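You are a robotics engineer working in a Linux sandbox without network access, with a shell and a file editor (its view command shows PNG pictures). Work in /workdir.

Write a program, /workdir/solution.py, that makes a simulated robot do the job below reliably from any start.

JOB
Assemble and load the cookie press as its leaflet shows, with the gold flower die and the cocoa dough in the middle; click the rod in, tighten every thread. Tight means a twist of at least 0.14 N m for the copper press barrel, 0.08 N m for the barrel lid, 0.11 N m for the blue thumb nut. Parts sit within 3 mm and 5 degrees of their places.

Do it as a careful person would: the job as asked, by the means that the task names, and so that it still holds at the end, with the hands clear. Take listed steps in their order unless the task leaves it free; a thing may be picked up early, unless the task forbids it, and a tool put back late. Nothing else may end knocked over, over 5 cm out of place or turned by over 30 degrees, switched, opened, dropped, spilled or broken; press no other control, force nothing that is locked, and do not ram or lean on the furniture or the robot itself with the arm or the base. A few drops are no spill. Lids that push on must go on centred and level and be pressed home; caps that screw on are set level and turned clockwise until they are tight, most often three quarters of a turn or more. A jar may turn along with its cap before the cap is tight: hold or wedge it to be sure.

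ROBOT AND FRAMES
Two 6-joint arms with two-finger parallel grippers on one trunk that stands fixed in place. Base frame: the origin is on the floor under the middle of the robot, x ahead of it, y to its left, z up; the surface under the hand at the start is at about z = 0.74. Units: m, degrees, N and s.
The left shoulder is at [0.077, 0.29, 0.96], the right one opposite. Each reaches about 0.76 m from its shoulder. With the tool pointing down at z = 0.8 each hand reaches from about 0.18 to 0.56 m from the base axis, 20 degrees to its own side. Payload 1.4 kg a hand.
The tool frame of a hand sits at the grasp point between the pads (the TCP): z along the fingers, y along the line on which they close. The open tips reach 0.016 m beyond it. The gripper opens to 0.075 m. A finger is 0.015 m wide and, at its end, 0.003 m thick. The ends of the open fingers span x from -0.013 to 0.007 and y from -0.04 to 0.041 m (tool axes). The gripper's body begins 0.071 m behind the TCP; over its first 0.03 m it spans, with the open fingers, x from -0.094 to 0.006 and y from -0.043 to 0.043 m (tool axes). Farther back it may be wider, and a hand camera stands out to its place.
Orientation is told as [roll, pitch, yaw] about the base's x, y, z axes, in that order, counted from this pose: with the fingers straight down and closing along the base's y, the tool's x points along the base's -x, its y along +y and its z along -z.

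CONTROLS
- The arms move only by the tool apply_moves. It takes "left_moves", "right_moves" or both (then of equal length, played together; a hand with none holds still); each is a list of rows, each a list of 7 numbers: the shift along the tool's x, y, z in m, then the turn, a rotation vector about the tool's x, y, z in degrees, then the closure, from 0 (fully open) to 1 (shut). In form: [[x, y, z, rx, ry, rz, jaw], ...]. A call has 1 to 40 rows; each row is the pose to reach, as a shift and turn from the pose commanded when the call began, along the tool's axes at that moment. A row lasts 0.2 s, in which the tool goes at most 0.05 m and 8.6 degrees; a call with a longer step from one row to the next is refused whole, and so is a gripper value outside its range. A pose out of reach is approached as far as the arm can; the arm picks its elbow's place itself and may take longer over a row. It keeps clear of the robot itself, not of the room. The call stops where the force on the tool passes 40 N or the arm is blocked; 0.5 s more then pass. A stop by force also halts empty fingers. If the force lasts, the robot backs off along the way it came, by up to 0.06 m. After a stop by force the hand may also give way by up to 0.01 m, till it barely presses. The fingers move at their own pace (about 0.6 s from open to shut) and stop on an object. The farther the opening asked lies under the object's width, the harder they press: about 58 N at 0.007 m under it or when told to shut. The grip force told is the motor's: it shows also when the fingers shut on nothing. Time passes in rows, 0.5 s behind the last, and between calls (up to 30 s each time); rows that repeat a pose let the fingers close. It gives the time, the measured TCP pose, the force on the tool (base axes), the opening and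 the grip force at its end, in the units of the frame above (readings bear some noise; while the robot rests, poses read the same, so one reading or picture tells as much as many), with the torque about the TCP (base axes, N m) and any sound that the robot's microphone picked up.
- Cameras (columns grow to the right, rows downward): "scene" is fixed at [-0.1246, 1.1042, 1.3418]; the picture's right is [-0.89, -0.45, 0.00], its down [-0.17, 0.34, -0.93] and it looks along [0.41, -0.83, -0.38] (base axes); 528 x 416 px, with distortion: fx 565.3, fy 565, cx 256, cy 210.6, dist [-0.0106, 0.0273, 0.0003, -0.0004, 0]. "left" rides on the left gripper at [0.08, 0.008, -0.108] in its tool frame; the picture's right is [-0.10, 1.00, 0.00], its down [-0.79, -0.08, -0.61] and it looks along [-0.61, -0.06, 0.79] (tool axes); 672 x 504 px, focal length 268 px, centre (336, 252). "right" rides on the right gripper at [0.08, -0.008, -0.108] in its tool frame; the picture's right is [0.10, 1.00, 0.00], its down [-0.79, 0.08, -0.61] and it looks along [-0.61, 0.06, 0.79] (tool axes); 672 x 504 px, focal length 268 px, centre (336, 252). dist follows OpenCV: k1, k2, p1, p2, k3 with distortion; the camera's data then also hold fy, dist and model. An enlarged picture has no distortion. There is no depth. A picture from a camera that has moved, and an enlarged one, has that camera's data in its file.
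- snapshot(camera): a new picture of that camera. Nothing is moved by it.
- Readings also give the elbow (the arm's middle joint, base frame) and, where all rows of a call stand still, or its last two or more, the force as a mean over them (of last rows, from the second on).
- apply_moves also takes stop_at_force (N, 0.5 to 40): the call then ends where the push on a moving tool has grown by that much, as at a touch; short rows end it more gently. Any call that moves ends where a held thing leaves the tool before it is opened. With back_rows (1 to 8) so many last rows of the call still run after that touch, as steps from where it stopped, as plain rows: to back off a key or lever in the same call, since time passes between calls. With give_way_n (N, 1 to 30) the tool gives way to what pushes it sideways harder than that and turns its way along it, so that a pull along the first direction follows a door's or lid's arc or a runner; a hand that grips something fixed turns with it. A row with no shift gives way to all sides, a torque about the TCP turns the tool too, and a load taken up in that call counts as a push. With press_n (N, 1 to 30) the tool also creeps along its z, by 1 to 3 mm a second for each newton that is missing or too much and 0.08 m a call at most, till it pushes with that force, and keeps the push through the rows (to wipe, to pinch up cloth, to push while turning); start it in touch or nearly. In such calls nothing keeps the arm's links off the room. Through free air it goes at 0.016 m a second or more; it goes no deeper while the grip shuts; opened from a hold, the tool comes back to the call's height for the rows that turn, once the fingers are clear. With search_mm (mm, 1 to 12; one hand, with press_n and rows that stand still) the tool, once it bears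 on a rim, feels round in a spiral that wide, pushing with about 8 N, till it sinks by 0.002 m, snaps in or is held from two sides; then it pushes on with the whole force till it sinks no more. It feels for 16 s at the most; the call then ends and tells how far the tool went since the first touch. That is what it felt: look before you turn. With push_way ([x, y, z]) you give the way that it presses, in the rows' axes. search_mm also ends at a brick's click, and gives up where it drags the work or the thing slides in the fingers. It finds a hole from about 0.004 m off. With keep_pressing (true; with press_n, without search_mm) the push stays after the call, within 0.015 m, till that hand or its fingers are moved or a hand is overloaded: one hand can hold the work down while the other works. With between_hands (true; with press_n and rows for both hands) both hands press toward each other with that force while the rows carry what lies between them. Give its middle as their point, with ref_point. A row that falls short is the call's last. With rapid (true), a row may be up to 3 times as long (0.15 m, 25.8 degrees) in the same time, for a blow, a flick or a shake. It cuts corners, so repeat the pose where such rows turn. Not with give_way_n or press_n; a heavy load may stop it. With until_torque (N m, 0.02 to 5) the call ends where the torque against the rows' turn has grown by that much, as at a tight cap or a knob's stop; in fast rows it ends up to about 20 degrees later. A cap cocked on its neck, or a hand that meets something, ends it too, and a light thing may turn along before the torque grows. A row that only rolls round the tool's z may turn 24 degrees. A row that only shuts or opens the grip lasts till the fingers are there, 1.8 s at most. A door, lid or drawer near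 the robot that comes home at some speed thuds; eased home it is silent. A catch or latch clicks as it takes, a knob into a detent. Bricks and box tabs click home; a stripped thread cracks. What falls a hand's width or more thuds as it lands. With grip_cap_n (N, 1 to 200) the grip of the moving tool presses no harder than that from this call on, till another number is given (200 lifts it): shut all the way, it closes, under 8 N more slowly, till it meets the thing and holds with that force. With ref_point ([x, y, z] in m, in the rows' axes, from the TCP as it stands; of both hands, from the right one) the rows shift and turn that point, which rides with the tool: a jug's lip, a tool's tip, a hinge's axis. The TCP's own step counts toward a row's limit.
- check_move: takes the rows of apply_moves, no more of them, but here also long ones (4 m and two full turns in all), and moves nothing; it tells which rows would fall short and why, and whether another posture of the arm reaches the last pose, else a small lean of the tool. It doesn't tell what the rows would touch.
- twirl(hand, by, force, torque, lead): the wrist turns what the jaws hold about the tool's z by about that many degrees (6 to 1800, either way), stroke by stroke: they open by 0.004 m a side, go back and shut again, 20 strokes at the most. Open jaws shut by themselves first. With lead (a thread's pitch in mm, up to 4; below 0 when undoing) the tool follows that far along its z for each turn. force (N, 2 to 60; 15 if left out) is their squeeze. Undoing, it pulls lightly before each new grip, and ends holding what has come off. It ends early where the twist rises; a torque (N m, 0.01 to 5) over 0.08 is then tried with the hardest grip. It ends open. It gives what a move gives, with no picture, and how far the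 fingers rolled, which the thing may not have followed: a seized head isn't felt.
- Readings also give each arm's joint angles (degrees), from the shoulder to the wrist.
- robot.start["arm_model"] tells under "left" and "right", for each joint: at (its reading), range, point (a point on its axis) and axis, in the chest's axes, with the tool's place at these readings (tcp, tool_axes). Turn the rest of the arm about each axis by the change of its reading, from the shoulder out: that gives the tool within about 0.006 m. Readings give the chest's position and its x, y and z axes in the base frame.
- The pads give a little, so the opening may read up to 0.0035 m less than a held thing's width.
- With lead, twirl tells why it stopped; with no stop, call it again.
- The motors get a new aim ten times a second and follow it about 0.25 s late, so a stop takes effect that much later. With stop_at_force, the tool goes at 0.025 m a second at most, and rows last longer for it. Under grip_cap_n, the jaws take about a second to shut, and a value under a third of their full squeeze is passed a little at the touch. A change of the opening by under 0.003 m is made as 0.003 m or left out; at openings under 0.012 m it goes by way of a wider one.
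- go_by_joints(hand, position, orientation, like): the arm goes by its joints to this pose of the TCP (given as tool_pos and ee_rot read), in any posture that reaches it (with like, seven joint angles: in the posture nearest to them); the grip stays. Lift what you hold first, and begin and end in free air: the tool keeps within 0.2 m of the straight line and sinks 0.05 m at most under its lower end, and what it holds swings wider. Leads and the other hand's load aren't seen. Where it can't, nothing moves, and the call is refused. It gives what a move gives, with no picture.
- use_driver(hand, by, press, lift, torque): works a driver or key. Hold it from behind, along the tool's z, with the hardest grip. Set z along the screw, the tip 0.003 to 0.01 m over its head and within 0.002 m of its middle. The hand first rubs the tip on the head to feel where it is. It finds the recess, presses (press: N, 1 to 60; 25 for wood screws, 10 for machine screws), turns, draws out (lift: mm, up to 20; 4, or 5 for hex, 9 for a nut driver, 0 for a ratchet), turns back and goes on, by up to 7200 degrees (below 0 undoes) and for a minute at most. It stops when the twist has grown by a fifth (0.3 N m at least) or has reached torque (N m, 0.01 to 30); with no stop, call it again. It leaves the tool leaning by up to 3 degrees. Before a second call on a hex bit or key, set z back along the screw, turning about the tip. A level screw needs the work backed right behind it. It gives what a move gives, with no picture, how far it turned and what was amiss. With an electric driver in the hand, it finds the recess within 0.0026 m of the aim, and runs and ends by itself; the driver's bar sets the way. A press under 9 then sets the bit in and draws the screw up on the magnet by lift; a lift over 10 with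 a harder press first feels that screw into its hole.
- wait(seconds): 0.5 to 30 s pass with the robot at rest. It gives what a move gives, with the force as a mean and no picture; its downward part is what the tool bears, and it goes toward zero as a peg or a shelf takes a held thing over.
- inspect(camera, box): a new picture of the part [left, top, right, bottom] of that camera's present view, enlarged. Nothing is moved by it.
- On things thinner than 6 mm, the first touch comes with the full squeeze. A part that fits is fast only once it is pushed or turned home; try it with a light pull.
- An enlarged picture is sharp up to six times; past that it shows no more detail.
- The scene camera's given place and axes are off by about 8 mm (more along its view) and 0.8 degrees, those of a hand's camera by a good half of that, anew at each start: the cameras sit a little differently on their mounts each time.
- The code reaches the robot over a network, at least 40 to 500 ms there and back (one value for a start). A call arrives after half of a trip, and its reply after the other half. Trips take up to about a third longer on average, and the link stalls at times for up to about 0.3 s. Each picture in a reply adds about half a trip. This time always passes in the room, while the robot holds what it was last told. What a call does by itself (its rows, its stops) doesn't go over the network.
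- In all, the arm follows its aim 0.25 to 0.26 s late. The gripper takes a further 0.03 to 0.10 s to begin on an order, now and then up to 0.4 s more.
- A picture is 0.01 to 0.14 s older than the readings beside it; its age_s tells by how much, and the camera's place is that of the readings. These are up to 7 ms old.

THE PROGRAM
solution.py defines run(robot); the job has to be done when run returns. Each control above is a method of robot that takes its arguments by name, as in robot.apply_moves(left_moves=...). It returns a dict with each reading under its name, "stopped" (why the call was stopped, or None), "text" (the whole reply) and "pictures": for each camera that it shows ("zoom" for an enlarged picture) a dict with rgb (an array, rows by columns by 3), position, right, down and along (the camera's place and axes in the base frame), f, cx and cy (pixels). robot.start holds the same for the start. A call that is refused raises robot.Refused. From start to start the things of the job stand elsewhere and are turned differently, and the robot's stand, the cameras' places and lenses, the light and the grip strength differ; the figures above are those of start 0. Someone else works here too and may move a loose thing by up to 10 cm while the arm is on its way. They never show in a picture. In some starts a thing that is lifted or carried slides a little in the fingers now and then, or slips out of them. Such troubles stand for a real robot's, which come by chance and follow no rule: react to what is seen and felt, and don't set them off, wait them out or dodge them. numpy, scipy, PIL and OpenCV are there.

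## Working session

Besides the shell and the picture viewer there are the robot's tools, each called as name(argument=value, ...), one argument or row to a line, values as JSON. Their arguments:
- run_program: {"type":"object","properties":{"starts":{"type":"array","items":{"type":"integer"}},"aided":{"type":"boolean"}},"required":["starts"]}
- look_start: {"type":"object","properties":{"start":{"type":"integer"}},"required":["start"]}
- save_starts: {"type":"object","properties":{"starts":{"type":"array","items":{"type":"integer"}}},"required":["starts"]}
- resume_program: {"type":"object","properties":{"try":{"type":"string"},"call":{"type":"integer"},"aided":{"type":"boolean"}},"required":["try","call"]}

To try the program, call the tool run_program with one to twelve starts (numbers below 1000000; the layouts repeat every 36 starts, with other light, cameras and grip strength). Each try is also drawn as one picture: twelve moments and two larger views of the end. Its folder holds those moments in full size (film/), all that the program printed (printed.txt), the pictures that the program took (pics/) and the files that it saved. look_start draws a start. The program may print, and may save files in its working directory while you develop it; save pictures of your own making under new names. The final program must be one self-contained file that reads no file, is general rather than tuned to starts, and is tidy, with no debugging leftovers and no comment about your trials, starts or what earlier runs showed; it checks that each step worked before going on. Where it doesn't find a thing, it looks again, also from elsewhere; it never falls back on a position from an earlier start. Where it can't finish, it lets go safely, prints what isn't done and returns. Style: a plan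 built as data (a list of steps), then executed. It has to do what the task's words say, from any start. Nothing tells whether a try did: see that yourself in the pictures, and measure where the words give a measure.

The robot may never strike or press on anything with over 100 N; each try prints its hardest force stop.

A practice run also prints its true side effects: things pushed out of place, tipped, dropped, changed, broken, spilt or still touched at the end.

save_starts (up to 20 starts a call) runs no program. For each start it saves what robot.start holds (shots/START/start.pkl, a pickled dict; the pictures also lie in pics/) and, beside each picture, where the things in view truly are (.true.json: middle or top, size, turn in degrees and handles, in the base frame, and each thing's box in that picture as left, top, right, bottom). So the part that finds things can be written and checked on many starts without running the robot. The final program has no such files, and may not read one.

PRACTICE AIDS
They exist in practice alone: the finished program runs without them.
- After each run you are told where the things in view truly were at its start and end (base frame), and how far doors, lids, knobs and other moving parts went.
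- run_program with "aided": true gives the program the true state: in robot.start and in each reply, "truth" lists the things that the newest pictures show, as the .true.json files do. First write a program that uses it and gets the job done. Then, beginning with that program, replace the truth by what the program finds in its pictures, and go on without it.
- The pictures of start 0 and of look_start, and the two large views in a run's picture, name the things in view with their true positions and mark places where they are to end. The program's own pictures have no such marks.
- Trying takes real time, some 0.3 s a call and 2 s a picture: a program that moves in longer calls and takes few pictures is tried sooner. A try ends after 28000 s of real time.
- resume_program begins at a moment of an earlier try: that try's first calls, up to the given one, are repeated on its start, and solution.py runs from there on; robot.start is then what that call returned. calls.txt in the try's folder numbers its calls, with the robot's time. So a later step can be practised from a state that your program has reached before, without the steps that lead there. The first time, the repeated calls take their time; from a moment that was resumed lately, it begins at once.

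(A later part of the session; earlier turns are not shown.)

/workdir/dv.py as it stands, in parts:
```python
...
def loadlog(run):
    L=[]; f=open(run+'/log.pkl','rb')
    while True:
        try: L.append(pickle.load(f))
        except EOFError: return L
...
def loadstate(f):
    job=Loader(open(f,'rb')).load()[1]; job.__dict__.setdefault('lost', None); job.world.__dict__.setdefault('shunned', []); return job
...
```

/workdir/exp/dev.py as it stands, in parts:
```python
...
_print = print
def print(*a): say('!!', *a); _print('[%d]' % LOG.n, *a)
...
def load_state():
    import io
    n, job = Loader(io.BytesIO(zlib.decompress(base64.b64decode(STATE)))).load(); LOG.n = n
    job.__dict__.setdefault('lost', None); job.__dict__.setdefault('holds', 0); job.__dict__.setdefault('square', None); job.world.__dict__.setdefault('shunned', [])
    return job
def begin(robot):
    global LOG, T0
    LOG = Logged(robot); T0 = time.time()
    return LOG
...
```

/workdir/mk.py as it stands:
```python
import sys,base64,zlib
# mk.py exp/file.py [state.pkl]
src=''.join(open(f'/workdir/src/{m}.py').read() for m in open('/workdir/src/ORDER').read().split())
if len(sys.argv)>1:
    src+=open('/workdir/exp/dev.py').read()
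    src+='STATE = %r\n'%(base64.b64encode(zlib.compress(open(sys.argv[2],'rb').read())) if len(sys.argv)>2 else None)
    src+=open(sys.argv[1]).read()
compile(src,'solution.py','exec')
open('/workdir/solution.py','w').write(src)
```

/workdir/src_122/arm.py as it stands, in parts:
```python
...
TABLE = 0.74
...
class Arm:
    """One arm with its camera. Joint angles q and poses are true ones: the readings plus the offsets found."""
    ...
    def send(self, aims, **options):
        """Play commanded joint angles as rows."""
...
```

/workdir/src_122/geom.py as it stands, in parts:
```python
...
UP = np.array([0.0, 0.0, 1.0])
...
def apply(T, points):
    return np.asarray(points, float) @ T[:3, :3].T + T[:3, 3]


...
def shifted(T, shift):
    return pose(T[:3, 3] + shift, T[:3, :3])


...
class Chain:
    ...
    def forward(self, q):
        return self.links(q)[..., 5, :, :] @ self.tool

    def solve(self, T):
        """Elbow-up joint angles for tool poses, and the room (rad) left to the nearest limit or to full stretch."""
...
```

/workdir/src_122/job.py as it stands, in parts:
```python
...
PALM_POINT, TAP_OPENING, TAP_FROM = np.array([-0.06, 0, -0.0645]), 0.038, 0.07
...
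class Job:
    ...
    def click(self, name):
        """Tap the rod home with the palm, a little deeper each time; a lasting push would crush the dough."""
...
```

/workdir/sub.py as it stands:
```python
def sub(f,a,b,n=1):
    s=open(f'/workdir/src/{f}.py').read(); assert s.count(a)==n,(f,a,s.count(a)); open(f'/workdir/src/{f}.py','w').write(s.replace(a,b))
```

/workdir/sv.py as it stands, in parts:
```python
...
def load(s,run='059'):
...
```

run_program(
  starts=[161,167],
)

```text
start 161: the program ran to its end; ended at 667 s after 505 calls; force stops 0; side effects: none; picture: runs/123_start161/film.png
truly, at the start (base frame, m): cookie press foot middle [0.551, 0.098, 0.756], turned -156.0 degrees; flower die middle [0.486, 0.311, 0.763], turned -90.0 degrees; honey dough round middle [0.407, -0.033, 0.759], turned -76.0 degrees; cocoa dough round middle [0.339, -0.014, 0.759], turned -76.0 degrees; honey dough round middle [0.356, -0.083, 0.759], turned -76.0 degrees; press piston middle [0.391, 0.21, 0.753], turned -166.0 degrees; press handle middle [0.713, -0.127, 0.746], turned -27.0 degrees; copper press barrel middle [0.511, 0.203, 0.765], turned 173.0 degrees; piston rod middle [0.528, -0.031, 0.795], turned -83.0 degrees; barrel lid middle [0.286, 0.227, 0.751], turned -55.0 degrees; blue thumb nut middle [0.421, 0.103, 0.748], turned -71.0 degrees; dough plate middle [0.367, -0.043, 0.746], turned -76.0 degrees; star die middle [0.406, 0.311, 0.763], turned -90.0 degrees; rod holder middle [0.528, -0.031, 0.756], turned -83.0 degrees; die holder middle [0.486, 0.311, 0.75], turned -90.0 degrees; sugar bee middle [0.545, 0.51, 0.764], turned 0.0 degrees
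truly, at the end (base frame, m): cookie press foot middle [0.357, 0.134, 0.756], turned -52.0 degrees; flower die middle [0.356, 0.134, 0.76], turned -138.0 degrees; press piston middle [0.358, 0.134, 0.861], turned 162.0 degrees; press handle middle [0.713, -0.127, 0.746], turned -27.0 degrees; copper press barrel middle [0.357, 0.134, 0.82], turned 51.0 degrees; piston rod middle [0.358, 0.134, 0.906], turned -70.0 degrees; barrel lid middle [0.286, 0.227, 0.751], turned -55.0 degrees; blue thumb nut middle [0.421, 0.103, 0.748], turned -71.0 degrees; star die middle [0.406, 0.311, 0.763], turned -90.0 degrees; dough plate middle [0.367, -0.043, 0.746], turned -76.0 degrees; die holder middle [0.486, 0.311, 0.75], turned -90.0 degrees; ribbon die middle [0.566, 0.31, 0.763], turned -90.0 degrees; rod holder middle [0.526, -0.03, 0.756], turned -83.0 degrees
[505] done t 667 real 572

start 167: the program ran to its end; ended at 651 s after 424 calls; force stops 0; side effects: cp dough1 broken; picture: runs/123_start167/film.png
truly, at the start (base frame, m): cookie press foot middle [0.339, 0.262, 0.756], turned -32.0 degrees; flower die middle [0.479, 0.458, 0.763], turned -83.0 degrees; honey dough round middle [0.401, -0.001, 0.759], turned -88.0 degrees; cocoa dough round middle [0.338, 0.033, 0.759], turned -88.0 degrees; honey dough round middle [0.34, -0.038, 0.759], turned -88.0 degrees; press piston middle [0.496, 0.192, 0.753], turned 78.0 degrees; press handle middle [0.626, -0.014, 0.746], turned 79.0 degrees; copper press barrel middle [0.488, 0.304, 0.765], turned -115.0 degrees; piston rod middle [0.5, 0.052, 0.795], turned -87.0 degrees; barrel lid middle [0.62, 0.102, 0.751], turned 164.0 degrees; blue thumb nut middle [0.4, 0.151, 0.748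], turned -159.0 degrees; star die middle [0.399, 0.448, 0.763], turned -83.0 degrees; dough plate middle [0.36, -0.002, 0.746], turned -88.0 degrees; rod holder middle [0.5, 0.052, 0.756], turned -87.0 degrees; die holder middle [0.479, 0.458, 0.75], turned -83.0 degrees; ribbon die middle [0.558, 0.469, 0.763], turned -83.0 degrees
truly, at the end (base frame, m): cookie press foot middle [0.352, 0.307, 0.756], turned -27.0 degrees; flower die middle [0.353, 0.308, 0.76], turned -110.0 degrees; cocoa dough round middle [0.351, 0.309, 0.804], turned -29.0 degrees; press piston middle [0.351, 0.308, 0.837], turned 108.0 degrees; press handle middle [0.626, -0.014, 0.746], turned 79.0 degrees; copper press barrel middle [0.352, 0.307, 0.82], turned -47.0 degrees; piston rod middle [0.347, 0.312, 0.882], turned -141.0 degrees; barrel lid middle [0.62, 0.102, 0.751], turned 164.0 degrees; blue thumb nut middle [0.4, 0.151, 0.748], turned -159.0 degrees; star die middle [0.399, 0.448, 0.763], turned -83.0 degrees; die holder middle [0.479, 0.458, 0.75], turned -83.0 degrees; ribbon die middle [0.558, 0.469, 0.763], turned -83.0 degrees; rod holder middle [0.499, 0.052, 0.756], turned -87.0 degrees; dough plate middle [0.36, -0.002, 0.746], turned -88.0 degrees
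[424] done t 651 real 517
```

```bash
cd /workdir; for r in 167 161; do awk '/state 10/{p=1} p' runs/123_start$r/trace.txt | cut -c1-150 | awk '/flick/{printf "%s ", $4; next} {print}'; done; cat > t140.py <<'E'
from dv import *
for run in sys.argv[1:]:
    R='runs/'+run; L=loadlog(R); job=loadstate(R+'/state_11.pkl'); arm=job.worker
    S=[(n,d) for n,name,tag,d in L if name=='note' and tag=='send' and d['options'].get('rapid') and len(d['aims'])==6]
    Rr={n:(tag,d) for n,name,tag,d in L if name=='apply_moves'}
    ts=[Rr[n][1]['t'] for n,d in S]
    n,d=S[-1]
    print(run,'taps',len(S),'dt %.2f'%np.median(np.diff(ts)),'q top',np.degrees(d['aims'][0]).round(),'bottom',np.degrees(d['aims'][4]).round(),'rows',len(Rr[n][0][arm.side+'_moves']),'F',d['force'])
    if len(sys.argv)<4: print(np.array(Rr[n][0][arm.side+'_moves']).round(4)*[1000,1000,1000,1,1,1,1]); print(Rr[n][1]['text'][:400])
E
python3 t140.py 123_start167 123_start161; python3 t140.py 119_start106 119_start139 119_start140 119_start143 119_start145 119_start148 119_start150 119_start154 119_start159
```

```text
[402] == state 10 t 612 real 497 s
[402] == step 10 click rod
[404]   find foot sup 0.88 seen 933 shift [ 1.07 -0.17  0.68] turn [-0.    0.04 -0.  ]
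[405]   find rod sup 0.77 seen 186 shift [ 0.18 -0.04 -1.53] turn [-0.02  0.16  0.01]
-10.5 -11.2 -11.9 -12.6 -13.3 -14.0 -14.7 -15.4 -16.1 -16.8 -17.5 -18.2 -18.9 -19.6 -20.3 -21.0 [424]   HEARD heard: crash, snap
-21.7 [424] == state 11 t 651 real 517 s
[424] !! done t 651 real 517
[487] == state 10 t 637 real 556 s
[487] == step 10 click rod
[489]   find foot sup 0.92 seen 948 shift [-3.5   0.6  -0.24] turn [ 0.09  0.2  -0.  ]
[490]   find rod sup 0.70 seen 188 shift [ 0.    0.04 -0.24] turn [-0.16 -0.21  0.  ]
-10.2 -10.9 -11.6 -12.3 -13.0 -13.7 -14.4 -15.1 -15.8 -16.5 -17.2 -17.9 [505]   HEARD heard: snap
-18.6 [505] == state 11 t 667 real 572 s
[505] !! done t 667 real 572
123_start167 taps 17 dt 1.90 q top [-2.  2. 96. 82. 89. -4.] bottom [ -2.   8. 123.  50.  89.  -4.] rows 6 F [ 0.4 -0.3  0.7]
[[  0.     0.     0.7    0.    -0.     0.     0.49]
 [  0.1    0.8   35.7    0.    -0.     0.     0.49]
 [  0.2    1.6   70.6    0.    -0.     0.     0.49]
 [  0.3    2.4  105.4    0.    -0.     0.     0.49]
 [  0.3    3.3  140.2    0.    -0.     0.     0.49]
 [  0.     0.     0.7    0.    -0.     0.     0.49]]
t: 651.2
left_tool_pos: [0.2985, 0.3098, 1.0033]
left_ee_rot: [-1.4, -0.2, -1.2]
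left_ft_force: [0.4, -0.3, 0.7]
left_torque: [0.0, -0.13, 0.04]
left_width: 0.0377
left_grasp_force: 0.1
left_joint angles: [-2.6, 2.3, 0.0, 96.9, 80.6, 88.6, -3.9]
left_elbow: [0.091, 0.3008, 1.2239]
right_tool_pos: [0.2854, -0.4069, 0.9831]
right_ee_rot: [0.1, -0.9, -25.3]
right_ft_force: [-0.3, 0.8, 0.1]
right_torq
123_start161 taps 13 dt 1.85 q top [28. 10. 86. 81. 87.  0.] bottom [ 29.  14. 114.  49.  87.   0.] rows 6 F [-3.1  1.8 -2.2]
[[  0.     0.     0.7    0.     0.    -0.     0.49]
 [  2.4    1.8   35.6    0.     0.    -0.     0.49]
 [  4.7    3.6   70.5    0.     0.    -0.     0.49]
 [  7.     5.3  105.2    0.     0.    -0.     0.49]
 [  9.2    7.1  139.9    0.     0.    -0.     0.49]
 [  0.     0.     0.7    0.     0.    -0.     0.49]]
t: 666.7
left_tool_pos: [0.3048, 0.1565, 1.005]
left_ee_rot: [-3.1, -2.4, -28.2]
left_ft_force: [-3.1, 1.8, -2.2]
left_torque: [-0.02, -0.04, 0.0]
left_width: 0.0376
left_grasp_force: 0.0
left_joint angles: [28.5, 10.2, 0.0, 87.5, 79.9, 86.9, 0.3]
left_elbow: [0.1179, 0.2679, 1.22]
right_tool_pos: [0.2852, -0.4066, 0.984]
right_ee_rot: [-0.1, -1.1, -25.5]
right_ft_force: [0.4, -0.4, -0.9]
right_to
119_start106 taps 15 dt 1.80 q top [ 9. 30. 70. 82. 91. 10.] bottom [ 4. 22. 81. 79. 91. 63.] rows 6 F [ 3.3 -1.1  1.3]
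119_start139 taps 19 dt 1.80 q top [17. 13. 86. 85. 90.  1.] bottom [ 17.  17. 112.  54.  90.   2.] rows 6 F [-0.1  0.2 -0.9]
119_start140 taps 15 dt 1.85 q top [ 1.  2. 96. 80. 89.  1.] bottom [  2.   7. 124.  48.  89.   1.] rows 6 F [ 0.3 -0.4 -0.9]
119_start143 taps 15 dt 2.00 q top [16.  3. 96. 86. 88.  6.] bottom [ 16.   8. 123.  54.  88.   6.] rows 6 F [ 0.4 -0.2  0.1]
119_start145 taps 12 dt 1.90 q top [23. 24. 79. 78. 91.  8.] bottom [17. 16. 89. 76. 91. 66.] rows 6 F [ 2.4 -1.4  1.2]
119_start148 taps 24 dt 1.80 q top [ 3.  6. 93. 80. 89.  6.] bottom [  3.  11. 120.  48.  89.   6.] rows 6 F [-0.9 -0.5 -0.1]
119_start150 taps 46 dt 9.10 q top [ 20.   1. 106.  67.  90.  97.] bottom [23. 10. 96. 68. 90. 42.] rows 6 F [-0.1  0.9  0. ]
119_start154 taps 43 dt 2.10 q top [15. 18. 89. 81. 87. 27.] bottom [ 21.  18.  88.  81.  86. -16.] rows 6 F [ 1.6  2.4 -1.3]
119_start159 taps 25 dt 2.00 q top [25. 19. 86. 74. 90.  3.] bottom [19. 12. 94. 72. 91. 56.] rows 6 F [ 2.6 -0.2  1.5]
```

```bash
cd /workdir; for f in runs/*/printed.txt; do grep -l -i "crash" $f; done 2>/dev/null | tr '\n' ' '; echo; grep -h "HEARD" runs/*/trace.txt | grep -i "crash" | awk '{$1="";print}' | sort | uniq -c
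```

```text
runs/022_start0/printed.txt runs/023_start0/printed.txt runs/024_start0/printed.txt runs/025_start0/printed.txt runs/030_start0/printed.txt runs/037_start0/printed.txt runs/039_start0/printed.txt runs/040_start0/printed.txt runs/063_start2/printed.txt runs/065_start2/printed.txt runs/066_start2/printed.txt runs/084_start66/printed.txt runs/095_start85/printed.txt runs/103_start85/printed.txt 
      8  HEARD heard: crash
      1  HEARD heard: crash, snap
      7  HEARD heard: snap, crash
```

```bash
cd /workdir && for d in runs/09[4-9]_* runs/10[0-4]_*; do echo "== $d: $(grep -m1 '^BOTTOM' $d/solution.py)"; cut -c1-260 $d/printed.txt | head -6; done; ls runs/123_start167/fit_3[89]* runs/123_start167/fit_40*; awk '/state 07/{p=1} /state 10/{p=0} p' runs/123_start167/trace.txt | grep -v "find " | cut -c1-170
```

```text
== runs/094_start85: 
== runs/095_start85: 
[550] tap aim 54.0 before 4.5 after -4.8 heard: thudheard: crash None
== runs/096_start85: 
[29] A 0.09 1 mean z [ 5.19 -6.05] sd [3.49 2.41 3.14 3.64 2.55 2.83] corr [0.72 0.86 0.67]
[57] B 0.09 2 mean z [ 5.04 -6.49] sd [2.5  1.15 1.91 1.75 0.62 1.78] corr [0.34 0.48 0.42]
[85] C 0.09 3 mean z [ 4.64 -6.37] sd [1.58 0.44 1.12 0.89 0.51 0.89] corr [0.36 0.33 0.38]
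[113] D 0.09 6 mean z [ 4.45 -5.21] sd [0.72 0.36 1.03 0.8  0.66 0.83] corr [-0.02 -0.01  0.44]
[141] E 0.03 1 mean z [ 1.   -4.07] sd [0.65 0.69 1.68 0.73 0.79 1.91] corr [0.54 0.55 0.74]
[169] G 0.14 1 mean z [4.7  0.79] sd [5.12 2.44 4.17 4.98 2.75 3.53] corr [0.7  0.72 0.43]
== runs/097_start85: BOTTOM, STEP, UPS, ROWS, SLEEP = -10, 0.5, 140, 4, 0
rest offset 0.2 taps 24 bottom -21.5 heard: thudheard: snap None dt 753.60
== runs/098_start85: BOTTOM, STEP, UPS, ROWS, SLEEP = -25.5, 1, 140, 4, 0.03
rest offset -0.7 taps 2 bottom -26.5 heard: thudheard: snap None dt 717.60
== runs/099_start85: BOTTOM, STEP, UPS, ROWS, SLEEP = -16, 0.25, 140, 4, 0
rest offset -0.4 -16.0:0.908/0.861 -16.2:0.908/0.861 -16.5:0.908/0.861 -16.8:0.908/0.861 -17.0:0.908/0.861 -17.2:0.908/0.861 -17.5:0.908/0.861 -17.8:0.908/0.861 -18.0:0.908/0.861 -18.2:0.908/0.861 -18.5:0.908/0.861 -18.8:0.908/0.861 -19.0:0.908/0.861 -19.2:0.9
== runs/100_start85: BOTTOM, STEP, UPS, ROWS, SLEEP = -28.5, 0, 140, 4, 0.05
rest offset -0.1 taps 1 bottom -28.5 heard: thudheard: snap None dt 716.80
== runs/101_start85: BOTTOM, STEP, UPS, ROWS, SLEEP = -31, 0, 140, 4, 0.08
rest offset -1.7 taps 1 bottom -31 heard: thudheard: snap None dt 716.70
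== runs/102_start85: BOTTOM, STEP, UPS, ROWS, SLEEP = -34.5, 0, 140, 4, 0.01
rest offset -0.9 taps 1 bottom -34.5 heard: thudheard: snap None dt 716.70
== runs/103_start85: BOTTOM, STEP, UPS, ROWS, SLEEP = -39, 0, 140, 4, 0.06
rest offset -0.3 taps 1 bottom -39 heard: thudheard: snap, crash None dt 716.80
== runs/104_start87: 
[523] done t 706 real 91
runs/123_start167/fit_381.jpg
runs/123_start167/fit_382.jpg
runs/123_start167/fit_383.jpg
runs/123_start167/fit_386.jpg
runs/123_start167/fit_389.jpg
runs/123_start167/fit_401.jpg
runs/123_start167/fit_402.jpg
runs/123_start167/fit_404.jpg
runs/123_start167/fit_405.jpg
[293] == state 07 t 472 real 373 s
[293] == step 7 insert honey
[309]   take honey left cost 3.4 lean 0 w 38.1 f 2.7 grip err [ 0.31  0.13 -0.21] [0.03 1.09 0.19]
[314]   sight honey shift [ 0.12 -0.1   0.71] at [ -0.68  -0.82 146.93]
[318]   sight honey shift [ 0.36  0.02 -0.05] at [  0.5    0.45 141.25]
[322]   sight honey shift [ 0.34 -0.44 -0.12] at [  2.13   0.38 140.91]
[329]   lower from 142.7 to 125.7 reached 125.2 off [-0.89  0.01] tilt 0.6 F [ 0.7  0.1 -0.3]
[335]   in_place honey True [-1.   -0.41 80.23] tilt 0.2
[335] == state 08 t 524 real 412 s
[335] == step 8 insert piston
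[348]   take piston left cost 1.9 lean 0 w 16.7 f 20.6 grip err [-0.02  0.07  0.13] [-0.02  0.41 -0.09]
[354]   sight piston shift [-0.09  0.38  0.6 ] at [  1.81  -0.54 143.79]
[357]   sight piston shift [ 0.12 -0.83  0.38] at [  1.36   0.57 141.07]
[365]   lower from 142.9 to 121.9 reached 121.7 off [-0.87  0.65] tilt 0.9 F [-0.9 -0.7 -0.2]
[369]   in_place piston True [ -1.32   0.28 108.72] tilt 0.2
[369] == state 09 t 565 real 449 s
[369] == step 9 insert rod
[379]   feel_rod pad at 47.6
[379]   take rod left cost 3.3 lean 0 w 8.8 f 54.8 grip err [ 0.32  0.08 -1.14] [-0.24  0.66 -0.06]
[381]   feel_rod pad at 47.8
[386]   feel_rod pad at 47.6
[386]   sight rod shift [0.43 0.44 0.57] at [ -1.76  -0.08 137.3 ]
[389]   feel_rod pad at 47.7
[389]   sight rod shift [-0.27 -0.42  0.43] at [  0.35   0.51 138.38]
[398]   lower from 140.0 to 125.0 reached 125.2 off [0.02 0.66] tilt 0.2 F [-0.9  0.  -0.6]
[402]   in_place rod True [ -1.06   0.52 122.6 ] tilt 0.5
```

```bash
cd /workdir && cat > exp/k6.tmpl <<'E'
class Done(Exception): pass
def ready(robot):
    robot = begin(robot)
    job = load_state()
    def stop(self, *a): raise Done
    keep, Arm.flick = Arm.flick, stop
    try: job.click('rod')
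    except Done: pass
    Arm.flick = keep
    return job, job.worker
def palm(arm, q=None):
    return (apply(arm.chain.forward(arm.q if q is None else q), PALM_POINT)[2] - TABLE - 0.215) * 1000
def run(robot):
    job, arm = ready(robot)
    time.sleep(SLEEP)
    T = arm.chain.forward(arm.aim)
    zero = palm(arm, arm.aim + arm.offsets)
    out = ['rest %.1f' % (palm(arm) - zero)]
    at = lambda z: shifted(T, (z - zero) / 1000 * UP)
    def go(zs, **o):
        q, room = arm.chain.solve(np.array([at(z) for z in zs]))
        arm.send(np.clip(q, arm.chain.low + 0.015, arm.chain.high - 0.015), **o)
    arm.heard = ''
    go(np.linspace(zero, PRE[0] + SHAPE[0], 6)[1:])
    for bottoms, until in ((PRE, 'snap'), (POST, 'crash')):
        for k, bottom in enumerate(bottoms):
            go(bottom + np.array(SHAPE), rapid=True)
            if until in arm.heard or arm.stopped or 'crash' in arm.heard: break
        out.append('| taps %d bottom %.1f %s %s' % (k + 1, bottom, arm.heard, arm.stopped or ''))
        if 'crash' in arm.heard or arm.stopped or 'snap' not in arm.heard: break
    _print(*out)
E
cat > k6.sh <<'E'
#!/bin/bash
# k6.sh RUN SHAPE PRE POST SLEEP
(echo "SHAPE, PRE, POST, SLEEP = $2, $3, $4, $5"; cat exp/k6.tmpl) > exp/k6.py; python3 mk.py exp/k6.py runs/$1/state_10.pkl
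E
chmod +x k6.sh; ./k6.sh 123_start167 "[140,105,70,35,0,140]" "[-27,-28,-29,-30]" "np.arange(-17,-42,-1)" 0
```

```text
(no output)
```

resume_program(
  try="123_start167",
  call=402,
)

```text
start 167: the program ran to its end; ended at 669 s after 31 calls; force stops 0; side effects: none; picture: runs/124_start167/film.png
truly, at the start (base frame, m): cookie press foot middle [0.339, 0.262, 0.756], turned -32.0 degrees; flower die middle [0.479, 0.458, 0.763], turned -83.0 degrees; honey dough round middle [0.401, -0.001, 0.759], turned -88.0 degrees; cocoa dough round middle [0.338, 0.033, 0.759], turned -88.0 degrees; honey dough round middle [0.34, -0.038, 0.759], turned -88.0 degrees; press piston middle [0.496, 0.192, 0.753], turned 78.0 degrees; press handle middle [0.626, -0.014, 0.746], turned 79.0 degrees; copper press barrel middle [0.488, 0.304, 0.765], turned -115.0 degrees; piston rod middle [0.5, 0.052, 0.795], turned -87.0 degrees; barrel lid middle [0.62, 0.102, 0.751], turned 164.0 degrees; blue thumb nut middle [0.4, 0.151, 0.748], turned -159.0 degrees; star die middle [0.399, 0.448, 0.763], turned -83.0 degrees; dough plate middle [0.36, -0.002, 0.746], turned -88.0 degrees; rod holder middle [0.5, 0.052, 0.756], turned -87.0 degrees; die holder middle [0.479, 0.458, 0.75], turned -83.0 degrees; ribbon die middle [0.558, 0.469, 0.763], turned -83.0 degrees
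truly, at the end (base frame, m): cookie press foot middle [0.353, 0.308, 0.756], turned -33.0 degrees; flower die middle [0.354, 0.308, 0.76], turned -120.0 degrees; honey dough round middle [0.352, 0.308, 0.833], turned -13.0 degrees; cocoa dough round middle [0.352, 0.309, 0.804], turned -43.0 degrees; honey dough round middle [0.355, 0.308, 0.775], turned -27.0 degrees; press piston middle [0.353, 0.308, 0.861], turned 78.0 degrees; press handle middle [0.626, -0.014, 0.746], turned 79.0 degrees; copper press barrel middle [0.353, 0.308, 0.82], turned -65.0 degrees; piston rod middle [0.353, 0.308, 0.906], turned -166.0 degrees; barrel lid middle [0.62, 0.102, 0.751], turned 164.0 degrees; blue thumb nut middle [0.4, 0.151, 0.748], turned -159.0 degrees; star die middle [0.399, 0.448, 0.763], turned -83.0 degrees; die holder middle [0.479, 0.458, 0.75], turned -83.0 degrees; ribbon die middle [0.558, 0.469, 0.763], turned -83.0 degrees; dough plate middle [0.36, -0.002, 0.746], turned -88.0 degrees; rod holder middle [0.499, 0.052, 0.756], turned -87.0 degrees
rest -2.0 | taps 1 bottom -27.0 heard: snap  | taps 25 bottom -41.0 heard: snap
```

```bash
cd /workdir; ./k6.sh 123_start167 "[140,105,70,35,0,140]" "[-34,-35]" "[-30]" 0.02
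```

```text
(no output)
```

resume_program(
  try="123_start167",
  call=402,
)

```text
start 167: the program ran to its end; ended at 623 s after 7 calls; force stops 0; side effects: none; picture: runs/125_start167/film.png
truly, at the start (base frame, m): cookie press foot middle [0.339, 0.262, 0.756], turned -32.0 degrees; flower die middle [0.479, 0.458, 0.763], turned -83.0 degrees; honey dough round middle [0.401, -0.001, 0.759], turned -88.0 degrees; cocoa dough round middle [0.338, 0.033, 0.759], turned -88.0 degrees; honey dough round middle [0.34, -0.038, 0.759], turned -88.0 degrees; press piston middle [0.496, 0.192, 0.753], turned 78.0 degrees; press handle middle [0.626, -0.014, 0.746], turned 79.0 degrees; copper press barrel middle [0.488, 0.304, 0.765], turned -115.0 degrees; piston rod middle [0.5, 0.052, 0.795], turned -87.0 degrees; barrel lid middle [0.62, 0.102, 0.751], turned 164.0 degrees; blue thumb nut middle [0.4, 0.151, 0.748], turned -159.0 degrees; star die middle [0.399, 0.448, 0.763], turned -83.0 degrees; dough plate middle [0.36, -0.002, 0.746], turned -88.0 degrees; rod holder middle [0.5, 0.052, 0.756], turned -87.0 degrees; die holder middle [0.479, 0.458, 0.75], turned -83.0 degrees; ribbon die middle [0.558, 0.469, 0.763], turned -83.0 degrees
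truly, at the end (base frame, m): cookie press foot middle [0.353, 0.308, 0.756], turned -33.0 degrees; press piston middle [0.353, 0.309, 0.861], turned 77.0 degrees; press handle middle [0.626, -0.014, 0.746], turned 79.0 degrees; copper press barrel middle [0.353, 0.308, 0.82], turned -65.0 degrees; piston rod middle [0.353, 0.309, 0.906], turned -167.0 degrees; barrel lid middle [0.62, 0.102, 0.751], turned 164.0 degrees; blue thumb nut middle [0.4, 0.151, 0.748], turned -159.0 degrees; star die middle [0.399, 0.448, 0.763], turned -83.0 degrees; die holder middle [0.479, 0.458, 0.75], turned -83.0 degrees; ribbon die middle [0.558, 0.469, 0.763], turned -83.0 degrees; dough plate middle [0.36, -0.002, 0.746], turned -88.0 degrees; rod holder middle [0.499, 0.052, 0.756], turned -87.0 degrees; sugar bee middle [0.545, 0.61, 0.764], turned 0.0 degrees
rest -1.8 | taps 1 bottom -34.0 heard: snap  | taps 1 bottom -30.0 heard: snap
```

```bash
cd /workdir && ./k6.sh 123_start167 "[140,105,70,35,0,140]" "[-39,-40]" "[-30]" 0.04
```

```text
(no output)
```

resume_program(
  try="123_start167",
  call=402,
)

```text
start 167: the program ran to its end; ended at 621 s after 6 calls; force stops 0; side effects: cp dough1 broken; picture: runs/126_start167/film.png
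truly, at the start (base frame, m): cookie press foot middle [0.339, 0.262, 0.756], turned -32.0 degrees; flower die middle [0.479, 0.458, 0.763], turned -83.0 degrees; honey dough round middle [0.401, -0.001, 0.759], turned -88.0 degrees; cocoa dough round middle [0.338, 0.033, 0.759], turned -88.0 degrees; honey dough round middle [0.34, -0.038, 0.759], turned -88.0 degrees; press piston middle [0.496, 0.192, 0.753], turned 78.0 degrees; press handle middle [0.626, -0.014, 0.746], turned 79.0 degrees; copper press barrel middle [0.488, 0.304, 0.765], turned -115.0 degrees; piston rod middle [0.5, 0.052, 0.795], turned -87.0 degrees; barrel lid middle [0.62, 0.102, 0.751], turned 164.0 degrees; blue thumb nut middle [0.4, 0.151, 0.748], turned -159.0 degrees; star die middle [0.399, 0.448, 0.763], turned -83.0 degrees; dough plate middle [0.36, -0.002, 0.746], turned -88.0 degrees; rod holder middle [0.5, 0.052, 0.756], turned -87.0 degrees; die holder middle [0.479, 0.458, 0.75], turned -83.0 degrees; ribbon die middle [0.558, 0.469, 0.763], turned -83.0 degrees
truly, at the end (base frame, m): cookie press foot middle [0.353, 0.308, 0.756], turned -33.0 degrees; press piston middle [0.353, 0.308, 0.835], turned 56.0 degrees; press handle middle [0.626, -0.014, 0.746], turned 79.0 degrees; copper press barrel middle [0.353, 0.308, 0.82], turned -66.0 degrees; piston rod middle [0.351, 0.309, 0.881], turned 172.0 degrees; barrel lid middle [0.62, 0.102, 0.751], turned 164.0 degrees; blue thumb nut middle [0.4, 0.151, 0.748], turned -159.0 degrees; star die middle [0.399, 0.448, 0.763], turned -83.0 degrees; die holder middle [0.479, 0.458, 0.75], turned -83.0 degrees; ribbon die middle [0.558, 0.469, 0.763], turned -83.0 degrees; dough plate middle [0.36, -0.002, 0.746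], turned -88.0 degrees; rod holder middle [0.499, 0.052, 0.756], turned -87.0 degrees; sugar bee middle [0.545, 0.61, 0.764], turned 0.0 degrees
rest -1.8 | taps 1 bottom -39.0 heard: snap, crash
```

```bash
cd /workdir; cat > t141.py <<'E'
import glob,re,numpy as np,pickle
rows=[]
for f in sorted(glob.glob('runs/1[012]*/trace.txt')):
    s=open(f).read()
    if 'step 10' not in s or 'state 11' not in s or 'step 0' not in s: continue
    s=s[s.index('step 10'):s.index('state 11')]
    if '!!' in s: continue
    b=[float(x) for x in re.findall(r'flick bottom (\S+)',s)]
    if len(b)<3: continue
    def z(name):
        m=re.findall(r'find %s sup \S+ seen \S+ shift \[([^\]]*)\]'%name,s); return float(m[-1].split()[2])
    T={}
    with open(f.replace('trace.txt','log.pkl'),'rb') as g:
        n0=int(re.findall(r'\[(\d+)\]   flick',s)[0])
        while True:
            try: n,name,tag,d=pickle.load(g)
            except EOFError: break
            if n>=n0: break
            if name=='note' and tag=='find' and d['T'] is not None: T[d['name']]=d['T']
    rows.append((f[5:-10],b[-1],13+.7*(len(b)-1),(T['foot'][2,3]-.74)*1000,(T['rod'][2,3]-.74-.1226)*1000,np.hypot(T['foot'][0,3]-.077,abs(T['foot'][1,3])-.3)*1000,'crash' in s))
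A=np.array([r[1:] for r in rows],float); print(len(A),A.mean(0).round(2),A.std(0).round(2))
print(np.corrcoef(A[:,:5].T).round(2))
off=A[:,0]+A[:,1]
for name,X in dict(foot=A[:,[2]],rod=A[:,[3]],off=off[:,None],both=np.c_[A[:,2:4]],all=np.c_[A[:,2:5],off]).items():
    X=np.c_[X,np.ones(len(A))]; w=np.linalg.lstsq(X,A[:,0],rcond=None)[0]; print(name,w.round(2),(A[:,0]-X@w).std().round(2))
print(np.sort(A[:,0]))
E
python3 t141.py
```

```text
68 [-2.2600e+01  2.3910e+01  1.1300e+00 -1.1100e+00  2.9075e+02  3.0000e-02] [ 1.64  1.68  0.6   0.74 20.21  0.17]
[[ 1.   -0.79  0.44  0.37 -0.02]
 [-0.79  1.   -0.27 -0.21 -0.07]
 [ 0.44 -0.27  1.    0.81  0.07]
 [ 0.37 -0.21  0.81  1.   -0.03]
 [-0.02 -0.07  0.07 -0.03  1.  ]]
foot [  1.19 -23.94] 1.48
rod [  0.81 -21.71] 1.53
off [  0.44 -23.18] 1.57
both [  1.11   0.08 -23.77] 1.48
all [  1.04   0.03  -0.     0.29 -23.55] 1.44
[-26.5 -26.3 -25.4 -25.4 -25.2 -24.8 -24.7 -24.5 -24.5 -24.4 -24.2 -24.1
 -23.9 -23.9 -23.9 -23.9 -23.8 -23.8 -23.8 -23.5 -23.5 -23.4 -23.4 -23.2
 -23.2 -23.1 -23.1 -23.1 -23.  -23.  -23.  -22.9 -22.8 -22.5 -22.5 -22.4
 -22.3 -22.3 -22.2 -22.1 -22.1 -22.  -21.9 -21.8 -21.8 -21.8 -21.7 -21.7
 -21.7 -21.6 -21.6 -21.6 -21.5 -21.4 -21.4 -21.4 -21.3 -21.2 -21.2 -20.8
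 -20.7 -20.3 -20.3 -20.  -19.5 -19.4 -19.3 -18.6]
```

```bash
cd /workdir && cat > e31.py <<'E'
from sub import sub
sub('job', '''TAP_DEPTHS = np.arange(0.013, 0.034, 0.0007)
''', '''TAP_DEPTHS = 0.03, 0.031, 0.032, 0.033, 0.034
''')
sub('job', '''        """Tap the rod home with the palm, a little deeper each time; a lasting push would crush the dough."""
''', '''        """Tap the rod home briskly with the palm: a push, or a tap so weak that it lingers, would crush the dough."""
''')
E
python3 e31.py; awk 'length>120' src/*.py; printf 'TAP_DEPTHS = 0.0345, 0.0345\ndef run(robot):\n    dev_run(robot, last=11)\n' > exp/to11deep.py; python3 mk.py exp/to11deep.py
```

```text
(no output)
```

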